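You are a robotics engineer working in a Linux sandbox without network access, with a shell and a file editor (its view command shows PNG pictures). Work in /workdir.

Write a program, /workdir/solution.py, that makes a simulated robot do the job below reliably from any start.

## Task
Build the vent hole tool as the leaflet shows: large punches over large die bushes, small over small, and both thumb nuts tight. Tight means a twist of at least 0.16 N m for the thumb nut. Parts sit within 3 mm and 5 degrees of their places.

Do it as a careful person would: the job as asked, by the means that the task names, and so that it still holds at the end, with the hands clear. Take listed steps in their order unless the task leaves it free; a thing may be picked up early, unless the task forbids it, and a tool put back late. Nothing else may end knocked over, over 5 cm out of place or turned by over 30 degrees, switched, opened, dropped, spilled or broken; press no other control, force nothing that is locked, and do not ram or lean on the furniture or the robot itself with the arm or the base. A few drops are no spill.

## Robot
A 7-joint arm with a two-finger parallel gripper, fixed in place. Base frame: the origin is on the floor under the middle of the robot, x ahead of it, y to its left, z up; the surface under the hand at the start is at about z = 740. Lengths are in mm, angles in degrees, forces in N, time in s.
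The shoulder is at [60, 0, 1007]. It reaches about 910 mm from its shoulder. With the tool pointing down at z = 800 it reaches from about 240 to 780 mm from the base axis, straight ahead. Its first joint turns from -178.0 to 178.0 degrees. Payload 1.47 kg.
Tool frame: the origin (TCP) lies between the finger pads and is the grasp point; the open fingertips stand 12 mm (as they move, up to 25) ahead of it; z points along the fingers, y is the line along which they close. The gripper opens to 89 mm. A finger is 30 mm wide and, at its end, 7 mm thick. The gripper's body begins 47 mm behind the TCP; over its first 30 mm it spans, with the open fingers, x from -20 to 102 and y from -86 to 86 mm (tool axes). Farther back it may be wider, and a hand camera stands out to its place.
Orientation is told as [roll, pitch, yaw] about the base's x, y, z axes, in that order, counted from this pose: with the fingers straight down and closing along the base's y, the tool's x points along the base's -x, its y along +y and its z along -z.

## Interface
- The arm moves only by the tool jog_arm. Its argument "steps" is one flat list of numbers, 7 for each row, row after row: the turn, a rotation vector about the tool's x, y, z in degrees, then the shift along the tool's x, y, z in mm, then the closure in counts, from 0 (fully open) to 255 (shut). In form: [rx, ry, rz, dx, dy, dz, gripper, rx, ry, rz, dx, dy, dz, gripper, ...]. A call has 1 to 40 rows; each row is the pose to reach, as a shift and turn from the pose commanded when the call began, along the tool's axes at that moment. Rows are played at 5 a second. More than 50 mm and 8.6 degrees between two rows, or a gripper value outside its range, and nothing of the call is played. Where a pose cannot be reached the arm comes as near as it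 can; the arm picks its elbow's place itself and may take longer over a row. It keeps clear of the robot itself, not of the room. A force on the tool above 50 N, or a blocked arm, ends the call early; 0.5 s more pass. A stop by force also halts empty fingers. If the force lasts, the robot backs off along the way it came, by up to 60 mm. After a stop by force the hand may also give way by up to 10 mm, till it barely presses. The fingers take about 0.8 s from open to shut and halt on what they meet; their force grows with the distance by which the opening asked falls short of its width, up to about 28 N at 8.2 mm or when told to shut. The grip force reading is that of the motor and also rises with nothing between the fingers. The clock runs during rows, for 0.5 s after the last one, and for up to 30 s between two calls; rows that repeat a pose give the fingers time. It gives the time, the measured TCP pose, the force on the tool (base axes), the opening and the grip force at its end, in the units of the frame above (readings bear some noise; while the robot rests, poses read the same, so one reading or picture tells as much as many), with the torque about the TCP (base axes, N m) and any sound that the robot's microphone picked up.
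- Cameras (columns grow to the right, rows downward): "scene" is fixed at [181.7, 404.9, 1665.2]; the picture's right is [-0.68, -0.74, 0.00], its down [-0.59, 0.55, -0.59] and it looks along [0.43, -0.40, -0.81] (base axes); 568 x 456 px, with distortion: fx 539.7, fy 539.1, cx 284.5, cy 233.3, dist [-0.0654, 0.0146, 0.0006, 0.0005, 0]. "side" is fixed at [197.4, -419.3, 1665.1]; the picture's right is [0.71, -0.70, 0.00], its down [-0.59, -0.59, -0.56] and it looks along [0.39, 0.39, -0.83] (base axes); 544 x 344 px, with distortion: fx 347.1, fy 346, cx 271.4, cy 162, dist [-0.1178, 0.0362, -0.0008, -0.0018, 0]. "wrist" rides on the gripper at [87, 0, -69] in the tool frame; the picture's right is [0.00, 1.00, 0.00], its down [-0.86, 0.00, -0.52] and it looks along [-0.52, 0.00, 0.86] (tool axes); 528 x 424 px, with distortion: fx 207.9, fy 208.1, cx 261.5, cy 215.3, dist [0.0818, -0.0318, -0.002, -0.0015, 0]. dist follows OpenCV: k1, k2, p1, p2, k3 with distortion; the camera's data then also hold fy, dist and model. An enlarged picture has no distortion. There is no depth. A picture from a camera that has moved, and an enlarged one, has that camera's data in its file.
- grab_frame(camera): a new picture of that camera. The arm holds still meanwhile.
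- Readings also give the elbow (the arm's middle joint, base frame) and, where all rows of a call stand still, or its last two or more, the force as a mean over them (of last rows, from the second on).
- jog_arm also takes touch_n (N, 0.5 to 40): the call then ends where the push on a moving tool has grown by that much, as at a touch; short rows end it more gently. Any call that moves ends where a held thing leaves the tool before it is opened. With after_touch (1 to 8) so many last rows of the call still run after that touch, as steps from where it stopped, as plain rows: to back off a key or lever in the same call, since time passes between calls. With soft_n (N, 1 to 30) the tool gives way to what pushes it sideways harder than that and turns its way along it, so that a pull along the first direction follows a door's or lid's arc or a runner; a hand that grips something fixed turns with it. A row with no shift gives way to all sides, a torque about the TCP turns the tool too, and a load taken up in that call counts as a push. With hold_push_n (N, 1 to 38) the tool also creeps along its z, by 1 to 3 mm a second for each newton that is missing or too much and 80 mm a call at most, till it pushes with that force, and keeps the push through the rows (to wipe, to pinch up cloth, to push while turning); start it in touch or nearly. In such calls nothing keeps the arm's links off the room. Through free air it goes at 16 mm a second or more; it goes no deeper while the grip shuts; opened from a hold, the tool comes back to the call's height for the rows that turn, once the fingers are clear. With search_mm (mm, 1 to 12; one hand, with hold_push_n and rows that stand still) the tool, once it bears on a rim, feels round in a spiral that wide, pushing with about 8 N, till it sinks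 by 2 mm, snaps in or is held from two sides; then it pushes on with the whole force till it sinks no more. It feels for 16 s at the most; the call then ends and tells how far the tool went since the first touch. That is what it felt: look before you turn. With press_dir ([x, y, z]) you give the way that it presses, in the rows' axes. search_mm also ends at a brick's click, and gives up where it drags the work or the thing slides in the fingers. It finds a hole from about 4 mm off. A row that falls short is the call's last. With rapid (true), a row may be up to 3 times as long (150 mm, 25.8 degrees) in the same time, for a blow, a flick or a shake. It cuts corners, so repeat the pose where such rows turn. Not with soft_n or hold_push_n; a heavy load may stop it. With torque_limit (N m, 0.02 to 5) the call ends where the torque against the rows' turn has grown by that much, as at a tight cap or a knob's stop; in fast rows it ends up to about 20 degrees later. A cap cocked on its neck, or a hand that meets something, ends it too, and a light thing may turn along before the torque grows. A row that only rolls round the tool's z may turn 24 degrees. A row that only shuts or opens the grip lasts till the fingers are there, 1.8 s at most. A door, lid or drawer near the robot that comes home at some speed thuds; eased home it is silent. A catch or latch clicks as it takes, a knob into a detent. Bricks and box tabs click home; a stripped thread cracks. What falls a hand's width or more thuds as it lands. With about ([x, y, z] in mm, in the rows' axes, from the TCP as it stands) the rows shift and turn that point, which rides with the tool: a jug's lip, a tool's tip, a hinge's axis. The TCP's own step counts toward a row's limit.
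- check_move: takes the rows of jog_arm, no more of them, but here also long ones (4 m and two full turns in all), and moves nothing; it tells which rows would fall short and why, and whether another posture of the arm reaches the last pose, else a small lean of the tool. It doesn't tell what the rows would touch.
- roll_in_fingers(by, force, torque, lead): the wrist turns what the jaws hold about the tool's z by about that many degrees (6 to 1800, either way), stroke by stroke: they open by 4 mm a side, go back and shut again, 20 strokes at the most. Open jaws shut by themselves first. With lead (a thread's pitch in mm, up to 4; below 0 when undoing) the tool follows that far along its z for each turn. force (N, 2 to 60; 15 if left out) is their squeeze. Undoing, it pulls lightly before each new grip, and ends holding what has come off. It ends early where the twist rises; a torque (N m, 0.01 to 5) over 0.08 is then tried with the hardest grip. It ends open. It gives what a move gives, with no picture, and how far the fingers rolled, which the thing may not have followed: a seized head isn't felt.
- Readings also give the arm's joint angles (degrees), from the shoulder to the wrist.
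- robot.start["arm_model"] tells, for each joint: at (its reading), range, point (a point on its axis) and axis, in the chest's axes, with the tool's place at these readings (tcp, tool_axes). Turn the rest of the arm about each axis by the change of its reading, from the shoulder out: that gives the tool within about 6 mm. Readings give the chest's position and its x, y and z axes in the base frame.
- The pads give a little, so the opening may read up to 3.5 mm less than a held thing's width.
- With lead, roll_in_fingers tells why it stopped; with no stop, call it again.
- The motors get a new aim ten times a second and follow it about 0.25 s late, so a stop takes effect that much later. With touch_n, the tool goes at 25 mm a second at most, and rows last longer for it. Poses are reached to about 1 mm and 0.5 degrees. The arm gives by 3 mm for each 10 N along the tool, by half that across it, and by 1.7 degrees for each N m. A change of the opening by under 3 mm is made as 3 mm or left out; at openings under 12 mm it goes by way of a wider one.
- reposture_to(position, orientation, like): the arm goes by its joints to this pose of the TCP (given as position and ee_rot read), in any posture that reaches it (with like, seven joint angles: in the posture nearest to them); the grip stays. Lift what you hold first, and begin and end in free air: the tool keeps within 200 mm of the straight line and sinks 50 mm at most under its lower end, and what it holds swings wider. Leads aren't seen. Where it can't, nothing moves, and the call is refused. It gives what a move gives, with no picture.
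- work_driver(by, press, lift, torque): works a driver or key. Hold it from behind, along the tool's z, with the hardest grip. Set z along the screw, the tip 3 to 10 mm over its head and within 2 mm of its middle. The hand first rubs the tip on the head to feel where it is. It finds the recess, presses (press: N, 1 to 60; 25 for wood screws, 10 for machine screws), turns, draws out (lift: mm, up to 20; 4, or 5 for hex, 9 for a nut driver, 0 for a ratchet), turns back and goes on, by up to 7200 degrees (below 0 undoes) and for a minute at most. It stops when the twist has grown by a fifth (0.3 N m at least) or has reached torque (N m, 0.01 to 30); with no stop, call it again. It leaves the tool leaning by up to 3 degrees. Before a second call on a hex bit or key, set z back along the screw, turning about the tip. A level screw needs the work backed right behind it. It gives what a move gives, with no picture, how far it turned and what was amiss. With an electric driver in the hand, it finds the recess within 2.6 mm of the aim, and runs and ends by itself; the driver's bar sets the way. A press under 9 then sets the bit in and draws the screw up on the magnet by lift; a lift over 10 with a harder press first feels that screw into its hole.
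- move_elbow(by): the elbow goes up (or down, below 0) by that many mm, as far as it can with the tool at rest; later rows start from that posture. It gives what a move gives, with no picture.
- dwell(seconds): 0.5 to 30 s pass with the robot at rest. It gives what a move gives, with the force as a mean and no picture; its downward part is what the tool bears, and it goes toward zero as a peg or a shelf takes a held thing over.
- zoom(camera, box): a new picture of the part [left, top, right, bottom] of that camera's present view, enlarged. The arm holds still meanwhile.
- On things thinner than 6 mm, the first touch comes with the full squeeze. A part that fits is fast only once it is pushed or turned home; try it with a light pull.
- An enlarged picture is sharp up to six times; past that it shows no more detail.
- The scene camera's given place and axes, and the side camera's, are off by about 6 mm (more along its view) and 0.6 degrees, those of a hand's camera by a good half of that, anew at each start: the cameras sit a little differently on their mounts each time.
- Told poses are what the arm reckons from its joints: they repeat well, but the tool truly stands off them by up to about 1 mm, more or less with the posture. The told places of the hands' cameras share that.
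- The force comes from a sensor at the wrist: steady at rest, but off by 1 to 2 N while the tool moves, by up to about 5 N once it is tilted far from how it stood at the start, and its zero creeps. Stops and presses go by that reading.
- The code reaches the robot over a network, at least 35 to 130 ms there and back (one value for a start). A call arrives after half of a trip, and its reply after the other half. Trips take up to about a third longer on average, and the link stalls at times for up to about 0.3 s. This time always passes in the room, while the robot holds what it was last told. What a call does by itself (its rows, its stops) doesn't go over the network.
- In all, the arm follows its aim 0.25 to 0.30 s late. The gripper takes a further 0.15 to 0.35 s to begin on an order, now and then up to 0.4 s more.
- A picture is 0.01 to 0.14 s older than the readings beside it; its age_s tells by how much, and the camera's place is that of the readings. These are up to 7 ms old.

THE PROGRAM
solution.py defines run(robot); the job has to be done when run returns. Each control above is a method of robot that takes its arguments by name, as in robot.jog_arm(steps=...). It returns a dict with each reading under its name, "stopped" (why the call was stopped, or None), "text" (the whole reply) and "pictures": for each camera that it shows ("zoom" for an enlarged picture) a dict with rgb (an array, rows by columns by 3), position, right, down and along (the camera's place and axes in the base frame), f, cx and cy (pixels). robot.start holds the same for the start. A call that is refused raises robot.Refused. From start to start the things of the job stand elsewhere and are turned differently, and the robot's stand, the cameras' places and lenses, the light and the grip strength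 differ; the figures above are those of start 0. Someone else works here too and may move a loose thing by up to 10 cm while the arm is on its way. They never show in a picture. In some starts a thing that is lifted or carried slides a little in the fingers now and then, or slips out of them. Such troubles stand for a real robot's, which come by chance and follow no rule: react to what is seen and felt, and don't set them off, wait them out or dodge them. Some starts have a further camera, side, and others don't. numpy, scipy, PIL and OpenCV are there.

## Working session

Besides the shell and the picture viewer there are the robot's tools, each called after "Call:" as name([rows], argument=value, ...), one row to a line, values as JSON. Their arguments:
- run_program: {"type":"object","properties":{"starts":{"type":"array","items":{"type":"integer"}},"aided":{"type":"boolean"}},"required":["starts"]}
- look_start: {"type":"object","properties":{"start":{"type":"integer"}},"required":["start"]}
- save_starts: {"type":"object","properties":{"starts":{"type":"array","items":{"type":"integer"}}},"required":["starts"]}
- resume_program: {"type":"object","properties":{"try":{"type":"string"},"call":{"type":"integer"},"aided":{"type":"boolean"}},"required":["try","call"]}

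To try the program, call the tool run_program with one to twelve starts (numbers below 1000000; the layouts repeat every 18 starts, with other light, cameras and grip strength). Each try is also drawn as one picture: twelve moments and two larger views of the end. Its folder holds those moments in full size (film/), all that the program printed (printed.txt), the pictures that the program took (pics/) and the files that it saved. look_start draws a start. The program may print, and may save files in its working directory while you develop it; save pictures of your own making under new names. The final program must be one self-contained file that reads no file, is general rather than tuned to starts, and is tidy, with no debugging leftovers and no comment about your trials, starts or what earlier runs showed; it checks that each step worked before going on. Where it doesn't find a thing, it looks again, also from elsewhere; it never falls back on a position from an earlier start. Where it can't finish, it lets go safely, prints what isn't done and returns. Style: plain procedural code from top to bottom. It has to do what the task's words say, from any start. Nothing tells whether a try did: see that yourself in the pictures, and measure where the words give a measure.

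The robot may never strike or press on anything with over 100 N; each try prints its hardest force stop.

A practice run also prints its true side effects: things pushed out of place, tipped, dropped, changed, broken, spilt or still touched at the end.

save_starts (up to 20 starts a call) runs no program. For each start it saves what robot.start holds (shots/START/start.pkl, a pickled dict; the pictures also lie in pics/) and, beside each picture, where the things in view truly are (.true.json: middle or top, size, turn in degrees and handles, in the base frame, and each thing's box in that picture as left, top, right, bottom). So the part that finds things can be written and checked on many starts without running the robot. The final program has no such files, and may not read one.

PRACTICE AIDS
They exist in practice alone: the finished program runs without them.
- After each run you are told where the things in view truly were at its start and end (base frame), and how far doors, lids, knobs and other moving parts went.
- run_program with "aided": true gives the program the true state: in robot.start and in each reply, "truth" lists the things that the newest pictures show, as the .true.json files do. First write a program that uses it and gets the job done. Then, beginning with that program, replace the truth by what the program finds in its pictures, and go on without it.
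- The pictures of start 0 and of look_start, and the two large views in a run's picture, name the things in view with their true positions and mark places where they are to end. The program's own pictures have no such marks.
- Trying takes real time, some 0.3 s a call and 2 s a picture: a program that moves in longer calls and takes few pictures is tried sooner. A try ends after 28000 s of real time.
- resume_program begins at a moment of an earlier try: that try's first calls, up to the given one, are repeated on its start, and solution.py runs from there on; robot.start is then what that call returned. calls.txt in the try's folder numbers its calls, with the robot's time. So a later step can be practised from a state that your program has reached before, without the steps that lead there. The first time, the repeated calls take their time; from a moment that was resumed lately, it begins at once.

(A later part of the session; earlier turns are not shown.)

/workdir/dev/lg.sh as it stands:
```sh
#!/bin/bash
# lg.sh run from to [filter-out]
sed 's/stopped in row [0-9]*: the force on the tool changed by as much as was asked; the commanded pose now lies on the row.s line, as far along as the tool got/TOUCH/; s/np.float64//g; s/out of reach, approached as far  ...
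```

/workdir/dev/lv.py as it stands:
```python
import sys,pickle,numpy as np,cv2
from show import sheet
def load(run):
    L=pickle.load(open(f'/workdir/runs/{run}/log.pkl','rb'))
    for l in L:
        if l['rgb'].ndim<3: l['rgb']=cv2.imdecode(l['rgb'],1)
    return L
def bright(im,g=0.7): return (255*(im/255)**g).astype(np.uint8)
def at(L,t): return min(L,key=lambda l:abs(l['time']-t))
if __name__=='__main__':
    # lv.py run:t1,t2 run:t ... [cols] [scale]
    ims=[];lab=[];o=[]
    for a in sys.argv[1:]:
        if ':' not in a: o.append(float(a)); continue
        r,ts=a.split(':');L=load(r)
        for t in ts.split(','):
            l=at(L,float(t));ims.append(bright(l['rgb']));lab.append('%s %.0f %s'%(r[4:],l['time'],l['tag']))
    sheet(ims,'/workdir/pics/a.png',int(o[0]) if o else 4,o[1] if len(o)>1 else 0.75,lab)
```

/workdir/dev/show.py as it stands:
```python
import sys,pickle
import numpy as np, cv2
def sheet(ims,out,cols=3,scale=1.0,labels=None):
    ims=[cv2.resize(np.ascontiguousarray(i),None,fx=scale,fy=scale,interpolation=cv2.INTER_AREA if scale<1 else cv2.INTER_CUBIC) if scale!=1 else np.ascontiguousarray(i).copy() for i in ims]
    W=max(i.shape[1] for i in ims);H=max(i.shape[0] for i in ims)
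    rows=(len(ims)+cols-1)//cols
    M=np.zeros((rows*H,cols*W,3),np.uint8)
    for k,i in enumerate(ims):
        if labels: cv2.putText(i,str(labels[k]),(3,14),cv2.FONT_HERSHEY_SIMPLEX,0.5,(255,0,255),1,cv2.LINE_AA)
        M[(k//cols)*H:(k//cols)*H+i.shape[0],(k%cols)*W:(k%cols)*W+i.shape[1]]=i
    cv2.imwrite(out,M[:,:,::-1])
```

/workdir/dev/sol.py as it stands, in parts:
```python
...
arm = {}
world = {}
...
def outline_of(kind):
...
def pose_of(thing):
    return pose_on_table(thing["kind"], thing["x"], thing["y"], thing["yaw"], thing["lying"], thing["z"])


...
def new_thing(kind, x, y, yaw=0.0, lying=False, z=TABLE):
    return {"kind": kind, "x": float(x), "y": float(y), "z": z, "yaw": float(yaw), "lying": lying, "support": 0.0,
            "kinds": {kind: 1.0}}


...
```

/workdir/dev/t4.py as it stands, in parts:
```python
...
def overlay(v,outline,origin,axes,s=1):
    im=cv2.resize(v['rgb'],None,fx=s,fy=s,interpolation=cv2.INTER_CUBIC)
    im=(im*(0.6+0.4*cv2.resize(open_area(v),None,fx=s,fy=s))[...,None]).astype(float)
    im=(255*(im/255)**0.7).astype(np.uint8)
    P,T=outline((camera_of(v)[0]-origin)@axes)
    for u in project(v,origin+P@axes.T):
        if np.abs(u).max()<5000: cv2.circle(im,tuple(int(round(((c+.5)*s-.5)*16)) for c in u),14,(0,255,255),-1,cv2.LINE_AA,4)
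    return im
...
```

```bash
cd /workdir; echo 13; W=190 dev/lg.sh 013_start13 420 700 "oblong\|leaflet \[\|stock" | tail -32; for s in 11 17 9; do echo $s; sed -n '/STEP 15/,/STEP 16/p' runs/013_start$s/dbg.txt | grep -v "oblong\|leaflet \[\|stock" | cut -c1-170 | head -16; done
```

```text
13
 421.5  hover room 6.0 cost 6.9 turn 0 tilt 12 slide 0 z 27.0 False [0.26 0.09 0.  ] yaw 0.0 s0.74
 426.2  taken gap 14.0 err [-0.18 -0.01  0.11] [-0.01] s0.62
 429.5  held [-0.01] s0.78 [0.02 0.02 0.25] s0.80 gap 14.0
 433.4  set down small punch 580.1,-406.3,740.0 y142.0 s0.00 [-0.03 -0.81 -0.5 ]
 439.5  look small punch 580.1,-406.3,740.0 y142.0 s1.00 -> ['small punch 579.7,-406.3,740.0 y142.0 s0.96', 'large punch 577.6,-408.5,740.0 y142.0 s0.36']
 441.6  hover room 6.0 cost 0.0 turn 0 tilt 0 slide 0 z 32.5 True [-0.12  0.22  0.  ] yaw 0.0 s0.78
 445.7  taken gap 13.7 err [0.12 0.25 0.17] [0.28] s0.57
 451.9    stop: stopped in row 18: the held thing left the tool; the commanded pose is now the measured one [  2.97 -79.97  73.4 ] [0.6, -0.3, 1.0]
 451.9    sound: None 1, 0.0], [-0.0001, 1.0, 0.0], [0.0, 0.0, 1.0]] | heard: thud | stopped in row 18: the held thing left the tool; the commanded pose is now the measured one
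 487.4  look small punch 564.9,-154.1,740.0 y216.4 LYING s0.49 -> ['small punch 564.2,-152.4,740.0 y222.0 LYING s0.41', 'small punch 565.2,-156.4,740.0 y396.9 LYING s0.25']
 523.1  look small punch 565.1,-154.2,740.0 y216.9 LYING s0.52 -> ['small punch 564.0,-152.7,740.0 y221.9 LYING s0.42', 'small punch 565.1,-156.8,740.0 y397.4 LYING s0.22']
 528.5  look small punch 636.2,717.9,740.0 y77.9 LYING s0.38 -> ['small punch 635.5,709.8,740.0 y257.9 LYING s0.16', 'small punch 637.4,718.4,740.0 y77.5 LYING s0.16']
 562.8  look small punch 564.9,-154.1,740.0 y216.7 LYING s0.50 -> ['small punch 563.8,-152.7,740.0 y222.0 LYING s0.40', 'small punch 564.9,-156.8,740.0 y397.0 LYING s0.24']
 568.6  upright [-16.7, -11.8, -0.2, 120.4, -0.2, 50.5, -0.2]
 603.3  look small punch 565.0,-153.7,740.0 y217.1 LYING s0.52 -> ['small punch 564.2,-152.5,740.0 y222.1 LYING s0.40', 'small punch 565.3,-156.6,740.0 y397.0 LYING s0.23']
 638.7  look small punch 565.0,-153.5,740.0 y217.7 LYING s0.46 -> ['small punch 564.0,-152.3,740.0 y222.0 LYING s0.39', 'small punch 564.5,-155.8,740.0 y400.9 LYING s0.30']
 673.6  look small punch 565.1,-153.9,740.0 y216.4 LYING s0.51 -> ['small punch 563.9,-152.2,740.0 y222.1 LYING s0.40', 'small punch 565.0,-156.4,740.0 y397.4 LYING s0.24']
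11
 517.1 STEP 15 striker bar call 357
 521.2  look striker bar 799.2,396.2,740.0 y104.7 s0.92 -> ['striker bar 798.8,396.6,740.0 y284.7 s0.93', 'striker bar 798.8,396.6,740.0 y104.7 s0.93']
 521.2  no grasp
 521.2  drag 0 0 0
 524.0  look buffer ring 663.8,57.1,740.0 y0.0 s0.85 -> ['buffer ring 663.8,56.9,740.0 y0.0 s0.80', 'large die bush 665.3,57.2,740.0 y0.0 s0.63']
 526.2  hover room 5.8 cost 1.2 turn -7 tilt 0 slide -3 z 2.0 True [-0.66  0.05  0.  ] yaw 0.0 s0.35
 530.1  taken gap 21.8 err [ 0.06 -0.11  0.15] [-0.27] s0.19
 532.9  held [-0.2] s0.31 [-3.83 -4.15 -1.06] s0.54 gap 21.8
 532.9  SLID [-3.83 -4.15 -1.06]
 534.0  held [-0.] s0.53 [0.37 0.41 0.18] s0.53 gap 21.8
 537.8  set down buffer ring 703.4,45.0,740.0 y184.0 s0.00 [-0.17  0.26 -4.31]
 544.0  look striker bar 798.8,396.6,740.0 y284.7 s0.93 -> ['striker bar 799.0,396.1,740.0 y284.6 s0.92', 'striker bar 799.0,396.1,740.0 y464.6 s0.92']
 544.0  no grasp
 544.0  drag 0 0 0
 546.8  look buffer ring 703.4,45.0,740.0 y184.0 s1.00 -> ['buffer ring 707.2,45.3,740.0 y184.0 s0.84', 'large die bush 708.4,45.7,740.0 y184.0 s0.70']
 548.8  hover room 6.0 cost 0.0 turn 0 tilt 0 slide 0 z 2.0 True [-0.11  0.09  0.  ] yaw 0.0 s0.66
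17
 568.6 STEP 15 striker bar call 399
 574.0  look striker bar 737.5,508.6,740.0 y282.2 s0.84 -> ['striker bar 738.4,508.3,740.0 y282.3 s0.91', 'striker bar 738.4,508.3,740.0 y462.3 s0.91']
 574.0  no grasp
 574.0  drag 0 0 0
 576.0  look buffer ring 723.2,337.0,740.0 y0.0 s0.75 -> ['buffer ring 723.3,337.0,740.0 y0.0 s0.81', 'large die bush 724.7,337.7,740.0 y0.0 s0.59']
 577.9  hover room 6.0 cost 10.0 turn 0 tilt 12 slide -9 z 3.1 False [-0.04 -0.03  0.  ] yaw 0.0 s0.79
 581.9  taken gap 23.2 err [ 0.05 -0.06 -0.52] [-0.3] s0.56
 585.1  held [-0.16] s0.53 [-1.75 -2.83 -0.55] s0.60 gap 23.2
 589.0  set down buffer ring 653.2,289.3,740.0 y206.0 s0.00 [ 0.26  0.15 -1.1 ]
 595.1  look striker bar 738.4,508.3,740.0 y282.3 s0.91 -> ['striker bar 737.8,508.0,740.0 y462.3 s0.91', 'striker bar 737.8,508.0,740.0 y282.3 s0.91']
 595.1  no grasp
 595.1  drag 0 0 0
 597.3  look buffer ring 653.2,289.3,740.0 y206.0 s1.00 -> ['buffer ring 654.0,289.4,740.0 y206.0 s0.79', 'large die bush 655.3,290.1,740.0 y206.0 s0.58']
 599.3  hover room 6.0 cost 0.0 turn 0 tilt 0 slide 0 z 2.0 True [-0.24  0.39  0.  ] yaw 0.0 s0.74
 603.4  taken gap 22.9 err [-0.05 -0.06  0.35] [-0.86] s0.47
 605.9  held [-0.13] s0.36 [-2.52 -2.66  0.33] s0.60 gap 22.9
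9
 496.3 STEP 15 striker bar call 332
 501.5  look striker bar 725.5,461.0,740.0 y284.3 s0.91 -> ['striker bar 725.3,462.0,740.0 y284.3 s0.94', 'striker bar 725.3,462.0,740.0 y464.3 s0.94']
 501.5  no grasp
 501.5  drag 140.0 36.0 [-0.97 -0.25 -0.  ]
 518.5  look striker bar 589.5,427.5,740.0 y284.3 s0.94 -> ['striker bar 590.5,429.3,740.0 y283.9 s0.93', 'striker bar 590.5,429.3,740.0 y463.9 s0.93']
 523.0  hover room 6.0 cost 0.0 turn -115 tilt 0 slide 0 z 2.0 True [0.15 0.24 0.  ] yaw 0.1 s0.91
 527.1  taken gap 34.0 err [ 0.07  0.08 -0.04] [0.06] s0.92
 535.6  held [-0.57] s0.93 [-0.05 -0.51 -0.11] s0.93 gap 34.0
 537.0   lined up [-0.09 -0.03  3.1 ] yaw 0 0.0 j3 28
 539.8   down 0 [0.61 0.27 0.  ] [-2.9, -0.7, 3.8]
 544.4  seated None [ 0.45 -0.39  0.  ] s0.91
 544.4 STEP 16 buffer ring call 357
```

```bash
cd /workdir; grep -c "left the tool" runs/013_*/dbg.txt | tr '\n' ' '; echo; grep -H "SLID\|left the tool\|touched on\|missed\|travel short\|refused\|down [1-9]\|no grasp\|seated -\?45\|no fitting" runs/013_*/dbg.txt | grep -v "sound\|start11\|start17" | sed 's/runs.013_start//; s/.dbg.txt//; s/stopped in //; s/; the commanded pose is now the measured one//' | cut -c1-140; W=190 dev/lg.sh 013_start33 0 132 "oblong\|leaflet \[\|stock" | tail -22; cd dev; cat > v5.py <<'E'
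import sol; from sol import *
from lv import load,bright,at
from t4 import overlay
from show import sheet
ims=[]
for run,step,t,th in (('013_start13',13,487.4,new_thing('small punch',564.2,-152.4,222,True)),('013_start33',3,189.2,new_thing('large die bush',731,171.4,45,True))):
    a,w=pickle.load(open(f'../runs/{run}/state%02d.pkl'%step,'rb')); arm.update(a); world.update(w)
    v=at(load(run),t)
    ims.append(overlay(v,outline_of(th['kind']),*pose_of(th),2)[150:700,250:800])
sheet(ims,'../pics/a.png',3,1)
E
python3 v5.py
```

```text
runs/013_start11/dbg.txt:0 runs/013_start12/dbg.txt:0 runs/013_start13/dbg.txt:2 runs/013_start14/dbg.txt:0 runs/013_start16/dbg.txt:0 runs/013_start17/dbg.txt:2 runs/013_start18/dbg.txt:0 runs/013_start22/dbg.txt:0 runs/013_start26/dbg.txt:0 runs/013_start33/dbg.txt:1 runs/013_start6/dbg.txt:1 runs/013_start9/dbg.txt:0 
12: 560.5  SLID [-1.99]
12: 588.2  SLID [-2.82]
12: 613.3  SLID [-2.14 -2.07  0.98]
12: 636.9  SLID [-1.27 -1.34  1.2 ]
13: 215.6  SLID [-2.24]
13: 451.9    stop: row 18: the held thing left the tool [  2.97 -79.97  73.4 ] [0.6, -0.3, 1.0]
14: 224.9  SLID [-1.33]
14: 544.2  SLID [-1.14]
14: 568.5  SLID [-2.2  -2.08  1.27]
14: 589.0  SLID [-1.38 -1.78  1.41]
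16: 143.3  SLID [-1.47]
16: 480.1  SLID [-0.65 -1.38  0.27]
16: 552.1  SLID [-1.9]
16: 576.4  SLID [-1.95 -2.09  1.14]
16: 618.7  SLID [-1.37 -1.65  1.59]
16: 619.8  SLID [-1.29]
16: 834.5  SLID [1.92 1.19 0.65]
18:  93.9   down 1 [-0.13 -0.19 -0.07] [-2.8, 0.1, 5.8]
18: 645.8  SLID [-0.47 -1.19  1.44]
18: 657.4  seated -45.0 [0.43 0.79 0.  ] s0.58
18: 699.9   down 1 [0.31 0.02 0.5 ] [-1.8, 1.0, 5.8]
22: 332.9   down 1 [ 0.84  0.13 -0.1 ] [-2.8, -0.9, 6.8]
22: 510.0  SLID [-1.72 -1.91  1.18]
22: 532.9  SLID [-0.72 -0.7   1.35]
26: 547.1  SLID [-2.76 -2.82 -0.09]
26: 568.8  SLID [-1.08 -1.    1.53]
33: 103.1    stop: row 4: the held thing left the tool [121.54 104.79  17.  ] [-0.2, -0.4, -0.1]
6: 132.5    stop: row 30: the held thing left the tool [-0.77  0.26  0.2 ] [-0.2, -0.2, 0.0]
6: 134.2    travel short 2.900301319561473 905.0 (array([529.5, 148.2, 852.4]), np.float64(-64.90973699389173), np.float64(3.701624705942897
9: 501.5  no grasp
9: 578.9  SLID [-1.03 -1.01  1.26]
9: 604.2  SLID [-2.34 -5.43 -1.55]
9: 633.5  SLID [-1.45 -1.43  1.09]
9: 671.8  seated -45.0 [ 2.27 -0.55  0.  ] s0.18
9: 675.4  seated 45.0 [0.34 0.33 0.  ] s0.23
9: 723.1  seated -45.0 [ 3.18 -0.77  0.  ] s0.23
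9: 726.6  seated 45.0 [1.7 2.5 0. ] s0.22
9: 762.8  SLID [-1.01 -1.03  1.34]
  40.1 base base 559.9,0.1,739.1 y89.8 s0.63 [-0.99  0.55  2.52 -0.19  0.08  0.1 ]
  40.1 STEP 0 small die bush call 37
  68.9  look small die bush 654.0,314.5,740.0 y0.0 s0.72 -> ['small die bush 654.1,314.8,740.0 y0.0 s0.81', 'small punch 656.2,316.1,740.0 y0.0 s0.66']
  70.9  hover room 6.0 cost 0.0 turn 0 tilt 0 slide 0 z 14.0 True [0.17 0.13 0.  ] yaw 0.0 s0.73
  75.1  taken gap 15.6 err [-0.09  0.03 -0.31] [0.33] s0.83
  81.7  held [-0.04] s0.87 [-0.38 -0.43 -0.08] s0.87 gap 15.6
  83.0   lined up [0.18 0.41 2.7 ] yaw 0 0.0 j3 -4
  86.4   down 0 [ 0.62  0.41 -0.2 ] [-0.3, -0.1, 0.5]
  89.9  seated None [ 0.56 -0.    0.  ] s0.77
  89.9 STEP 1 large die bush call 54
  93.9  look large die bush 719.2,121.4,740.0 y0.0 s0.80 -> ['large die bush 719.5,121.4,740.0 y0.0 s0.70', 'large punch 721.6,122.0,740.0 y0.0 s0.77']
  96.0  hover room 6.0 cost 0.0 turn 0 tilt 0 slide 0 z 14.0 True [0.26 0.46 0.  ] yaw 0.0 s0.68
  99.9  taken gap 22.0 err [ 0.02 -0.5   0.02] [0.57] s0.74
 103.1    stop: stopped in row 4: the held thing left the tool; the commanded pose is now the measured one [121.54 104.79  17.  ] [-0.2, -0.4, -0.1]
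```

View /workdir/pics/a.png

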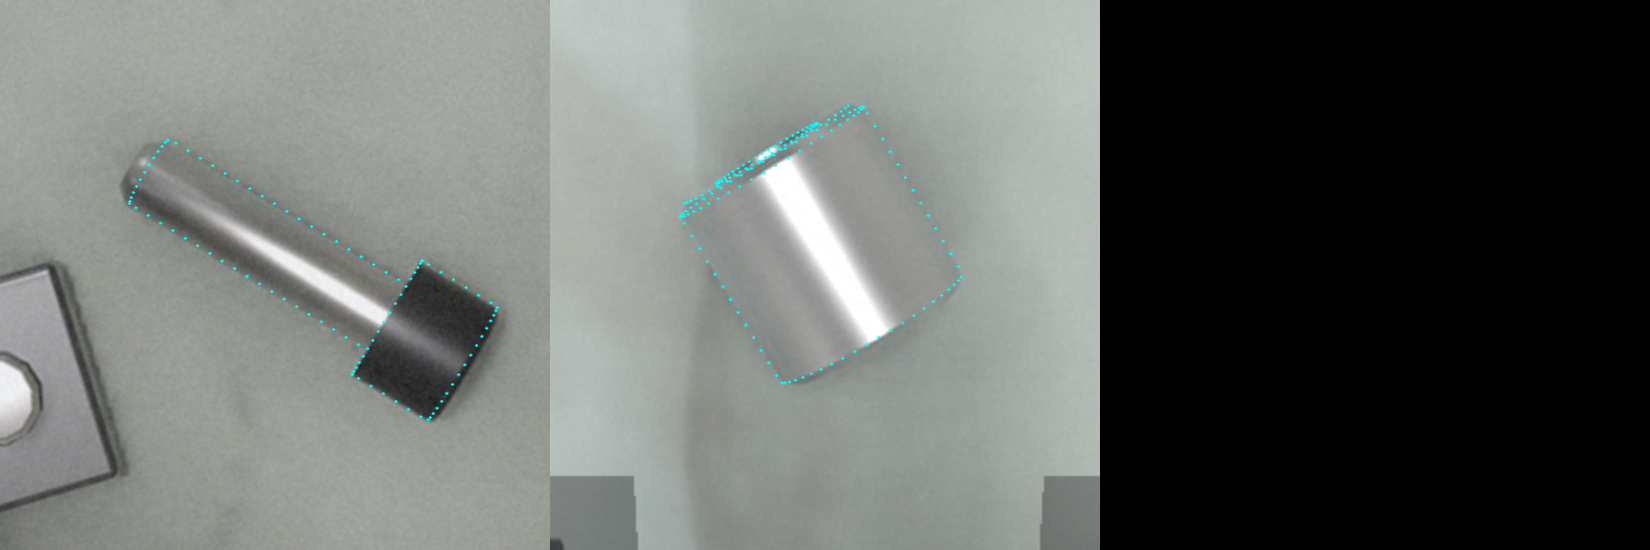

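```bash
cd /workdir; sed -n '/STEP 18/,$p' runs/013_start9/dbg.txt | grep -v "oblong\|leaflet \[\|stock" | sed 's/np.float64//g; s/the twist at the wrist rose to the torque asked for/TQ/g' | cut -c1-150 | head -50; for s in 12 14 16 22 26; do echo $s; sed -n '/STEP 18/,$p' runs/013_start$s/dbg.txt | grep "held\|down\|lined\|TQ\|twist\|seated" | sed 's/the twist at the wrist rose to the torque asked for.*/TQ/g' | cut -c1-110 | head -9; done
```

```text
 771.5 STEP 18 thumb nut call 544
 773.8  look thumb nut 713.6,53.4,740.0 y0.0 s0.92 -> ['thumb nut 713.2,53.7,740.0 y0.0 s0.97', 'large spring sleeve 713.6,50.1,740.0 y0.0 s0.17']
 775.8  hover room 6.0 cost 0.0 turn 0 tilt 0 slide 0 z 3.0 True [ 0.23 -0.19  0.  ] yaw 0.0 s0.80
 780.1  taken gap 30.0 err [ 0.11 -0.28  0.55] [0.44] s0.88
 784.5  held [0.] s0.86 [ 0.3   0.3  -0.02] s0.87 gap 30.0
 786.0   lined up [ 0.33 -0.39  3.2 ] yaw -75 0.0 j3 -9
 788.4   down 0 [0.13 0.31 1.4 ] [-1.0, 0.5, 0.4]
 854.3   roll 1090.0 7 None [559.9, 115.8, 868.5] [-0.1, 0.3, -0.1] .0, 0.0], [0.0, 0.0, 1.0]] | fingers rolled: 1090.0 | strokes: 7
 917.0   roll 880.0 6 None [560.3, 115.7, 865.9] [-0.4, 0.4, 0.2] 1.0, 0.0], [0.0, 0.0, 1.0]] | fingers rolled: 880.0 | strokes: 6
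 951.4   roll 183.0 4 TQ [560.1, 115.7, 865.6] [-0.2, 0.4, 0.1] stopped: TQ
 963.6   roll 1.0 2 TQ [560.5, 115.7, 865.7] [-0.1, 0.3, 0.0] stopped: TQ
 967.2  seated None [-0.61 -0.01  0.  ] s0.74
 967.2 STEP 19 thumb nut call 565
 971.0  look thumb nut 375.7,7.3,740.0 y0.0 s0.86 -> ['thumb nut 376.0,7.3,740.0 y0.0 s0.98', 'brass spacer 371.7,2.1,740.0 y0.0 s0.23']
 974.2  hover room 6.0 cost 0.0 turn 0 tilt 0 slide 0 z 3.0 True [-0.03 -0.13  0.  ] yaw 0.0 s0.80
 978.5  taken gap 29.7 err [ 0.07 -0.68  0.25] [0.04] s0.90
 982.9  held [0.02] s0.84 [0.36 0.37 0.03] s0.86 gap 29.7
 984.3   lined up [-0.28  0.24  2.4 ] yaw -60 0.0 j3 -10
 986.7   down 0 [-0.01  0.29  1.5 ] [0.1, 0.4, 0.1]
1053.1   roll 1090.0 7 None [559.5, 283.7, 868.3] [-0.3, 0.4, -0.2] .0, 0.0], [0.0, 0.0, 1.0]] | fingers rolled: 1090.0 | strokes: 7
1118.2   roll 900.0 6 None [560.3, 284.1, 866.1] [-0.5, 0.4, 0.3] 1.0, 0.0], [0.0, 0.0, 1.0]] | fingers rolled: 900.0 | strokes: 6
1144.4   roll 147.0 3 TQ [560.3, 283.4, 865.2] [-0.5, 0.6, -0.1] stopped: TQ
1156.6   roll 1.0 2 TQ [560.3, 283.8, 865.1] [-0.3, 0.3, 0.1] stopped: TQ
1160.2  seated None [-0.03  0.7   0.  ] s0.88
12
 659.7  held [0.01] s0.95 [-0.07 -0.06 -0.22] s0.95 gap 28.4
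 663.7  set down thumb nut 659.6,-20.9,740.0 y178.0 s0.00 [ 0.66 -0.04 -0.3 ]
 681.8  held [0.01] s0.90 [0.19 0.19 0.08] s0.90 gap 28.4
 683.3   lined up [-0.1   0.08  3.  ] yaw -98 0.0 j3 -9
 685.9   down 0 [ 0.3  -0.02  1.2 ] [0.7, -0.1, 0.2]
 849.7   roll 182.0 4 TQ
 861.9   roll 1.0 2 TQ
 865.8  seated None [-0.6  -0.01  0.  ] s0.71
 881.8  held [-0.01] s0.85 [0.17 0.16 0.04] s0.85 gap 29.5
14
 609.7  held [0.] s0.88 [-0.07 -0.08  0.16] s0.88 gap 29.6
 611.1   lined up [0.61 0.32 2.8 ] yaw -90 0.0 j3 22
 613.6   down 0 [0.26 0.32 1.1 ] [0.1, -0.2, 0.5]
 774.8   roll 184.0 4 TQ
 786.9   roll 1.0 2 TQ
 790.4  seated None [-0.33  0.    0.  ] s0.75
 808.8  held [-0.03] s0.88 [-0.2  -0.24  0.2 ] s0.89 gap 28.4
 810.0   lined up [0.14 0.35 2.9 ] yaw -68 0.0 j3 -19
 812.1   down 0 [0.44 0.15 1.2 ] [0.2, -0.3, 0.1]
16
 643.1  held [0.] s0.80 [0.5  0.48 0.41] s0.79 gap 29.6
 644.6   lined up [-0.19 -0.4   3.  ] yaw -98 0.0 j3 -16
 647.1   down 0 [ 0.35 -0.21  1.2 ] [0.4, 0.3, 0.1]
 801.3   roll 146.0 3 TQ
 814.0   roll 1.0 2 TQ
 817.9  seated None [0.33 0.33 0.  ] s0.80
 834.5  held [-0.57] s0.53 [1.92 1.19 0.65] s0.80 gap 28.4
 835.7  held [-0.01] s0.81 [-0.01 -0.02 -0.04] s0.81 gap 28.4
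 837.1   lined up [-0.53 -0.19  2.17] yaw -82 0.0 j3 2
22
 556.8  held [-0.01] s0.86 [0.61 0.56 0.61] s0.88 gap 28.3
 558.3   lined up [-0.07 -0.02  3.  ] yaw -98 0.0 j3 -69
 560.7   down 0 [0.23 0.08 1.2 ] [-0.9, -0.5, 1.7]
 720.5   roll 162.0 4 TQ
 733.2   roll 1.0 2 TQ
 737.0  seated None [-0.21  0.09  0.  ] s0.70
 751.8  held [0.01] s0.80 [0.59 1.52 1.53] s0.86 gap 29.6
 755.7  set down thumb nut 705.6,-137.2,740.0 y168.0 s0.00 [0.11 0.09 0.2 ]
 773.7  held [-0.] s0.86 [0.57 0.55 0.36] s0.88 gap 29.6
26
 620.7  held [-0.] s0.88 [0.36 0.32 0.11] s0.88 gap 28.9
 622.1   lined up [-0.14  0.49  2.9 ] yaw -68 0.0 j3 -24
 624.8   down 0 [ 0.18 -0.06  1.3 ] [0.3, 0.3, 0.8]
 777.3   roll 133.0 3 TQ
 789.6   roll 1.0 2 TQ
 793.2  seated None [0.31 0.53 0.  ] s0.88
 810.0  held [-0.] s0.88 [ 0.46  0.43 -0.01] s0.89 gap 29.3
 811.4   lined up [0.05 0.33 2.7 ] yaw -52 0.0 j3 -16
 813.8   down 0 [-0.15  0.13  0.7 ] [-1.2, -0.7, 4.7]
```

```bash
cd /workdir; wc -l src/*.py; cat src/10_head.py src/12_parts.py src/15_shapes.py
```

```text
   26 src/10_head.py
   47 src/12_parts.py
   20 src/15_shapes.py
  176 src/20_motion.py
  192 src/30_vision.py
  193 src/35_models.py
  160 src/40_find.py
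  107 src/50_world.py
   82 src/60_hand.py
  313 src/70_pick.py
  199 src/80_build.py
 1515 total
"""Builds the vent hole tool of the leaflet with one arm and its wrist camera."""
from functools import lru_cache

import cv2
import numpy as np
from scipy.optimize import least_squares
from scipy.spatial.transform import Rotation

import pickle, time, traceback  #DBG
np.set_printoptions(precision=2, suppress=True, linewidth=200)  #DBG
LOG = []  #DBG
def dbg(*a):  #DBG
    with open("dbg.txt", "a") as f: print("%6.1f" % arm.get("reply", {}).get("time", 0), *a, file=f)  #DBG

# Arm and camera. A pose is (point, yaw, tilt): the camera's side of the hand faces along yaw,
# the fingers lean that way by tilt, and the line along which they close stays level.
TABLE = 740.0
SHOULDER = np.array([60.0, 0.0, 1007.0])
FULL_GAP = 88.9
MOUNT_AT = np.array([86.9, 0.0, -69.2])
MOUNT_AXES = Rotation.from_euler("zyx", [90, -31.1, 0], degrees=True).as_matrix()
FINGERS_DOWN = np.diag([-1.0, 1.0, -1.0])
UP = np.array([0.0, 0.0, 1.0])

arm = {}
world = {}

# Round parts: outer radius, bore radius, height, chamfer and colour. Punches and nuts are a head on a shank;
# the rubber ring stays round only if the fingers stop at a set opening.
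ROUND = {
    "large die bush": dict(r=11.0, bore=6.05, h=22.0, chamfer=1.0, colour="grey"),
    "small die bush": dict(r=8.0, bore=4.05, h=22.0, chamfer=1.0, colour="grey"),
    "brass spacer": dict(r=11.0, bore=6.4, h=14.0, chamfer=0.5, colour="yellow"),
    "large spring sleeve": dict(r=11.0, bore=6.25, h=22.0, chamfer=1.0, colour="yellow"),
    "small spring sleeve": dict(r=8.0, bore=4.25, h=22.0, chamfer=1.0, colour="red"),
    "large punch": dict(r=9.0, bore=0.0, h=41.0, chamfer=0.5, colour="grey", shank=6.0, head=10.0, point=2.0),
    "small punch": dict(r=7.0, bore=0.0, h=41.0, chamfer=0.5, colour="grey", shank=4.0, head=10.0, point=2.0),
    "buffer ring": dict(r=12.0, bore=6.35, h=8.0, chamfer=0.0, colour="grey", grip=22.6),
    "thumb nut": dict(r=14.5, bore=4.25, h=15.0, chamfer=0.0, colour="yellow", shank=8.0, head=10.5, point=0.0),
}

# Oblong things: length, width, height and holes (place along the length, radius, depth below the top).
POST = 84.0
SEATS = ((-50.0, "small"), (-16.0, "large"), (16.0, "small"), (50.0, "large"))
POST_HOLES = [(-POST, 6.7, 0.0), (POST, 6.7, 0.0)]
POCKETS = [(x, 11.1 if size == "large" else 8.1, 0.0) for x, size in SEATS]
OBLONG = {
    "base": dict(l=210.0, w=70.0, h=22.0, holes=POCKETS),
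    "rack": dict(l=190.0, w=50.0, h=24.0, holes=[(-69.0, 4.6, 0.0), (-23.0, 6.7, 0.0), (23.0, 4.6, 0.0), (69.0, 6.7, 0.0)]),
    "punch guide": dict(l=210.0, w=42.0, h=12.0, holes=POST_HOLES + POCKETS + [(x, r - 5.0 if r > 10 else r - 4.0, 3.0)
                                                                            for x, r, _ in POCKETS]),
    "striker bar": dict(l=210.0, w=34.0, h=10.0, holes=POST_HOLES),
}
POST_SHOULDER, POST_TIP = 96.0, 109.0
PITCH, THREAD_TRAVEL, TIGHT = 1.25, 7.0, 0.25
LEAFLET_WIDTH, LEAFLET_SLANT, LEAFLET_LEAN = 420.0, 297.0, np.radians(30.0)

# For each part, above the table: where its foot ends up and where it first meets the work.
# Then how far above its foot the fingertips take it.
HEIGHTS = {
    "die bush": (10.0, 22.0, 14.0),
    "brass spacer": (22.0, POST_TIP, 6.0),
    "punch guide": (36.0, POST_TIP, 2.5),
    "spring sleeve": (45.0, 48.0, 8.0),
    "punch": (36.0, 67.0, 32.5),
    "striker bar": (77.0, POST_TIP, 2.0),
    "buffer ring": (87.0, POST_TIP, 2.0),
    "thumb nut": (95.5, POST_TIP, 3.0),
}


def heights_of(kind):
    return HEIGHTS[kind.replace("large ", "").replace("small ", "")]


def tip_ahead(gap):
    """How far the fingertips stand ahead of the TCP at this opening."""
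    return float(np.interp(gap, [0, 21, 32, 42, 55, 68, 89], [24.2, 25.0, 24.8, 24.0, 22.2, 19.2, 12.3]))


def hand_boxes(gap):
    """The hand as boxes in the tool frame: fingers, links, palm; then the upper body, camera and bracket."""
    tip, half = tip_ahead(gap), gap / 2.0
    boxes = []
    for x, inner, outer, top, bottom in ((15.5, half, half + 7.0, tip - 40, tip),
                                         (9.0, half, half + 13.0, tip - 45, tip - 7),
                                         (14.0, min(half, 0.5 * half + 7.0), half + 19.0, tip - 62, tip - 38),
                                         (8.0, 20.0, half + 36.0, -75.0, tip - 52),
                                         (8.0, 20.0, 56.0 + 0.35 * gap, -90.0, tip - 64)):
        boxes += [([-x, inner, top], [x, outer, bottom]), ([-x, -outer, top], [x, -inner, bottom])]
    boxes += [([-23, -51, -85], [23, 51, -47]), ([-57, -52, -250], [40, 52, -80]),
              ([76, -18, -100], [110, 18, -64]), ([35, -12, -128], [90, 12, -84])]
    return [(np.array(low, float), np.array(high, float)) for low, high in boxes]
```

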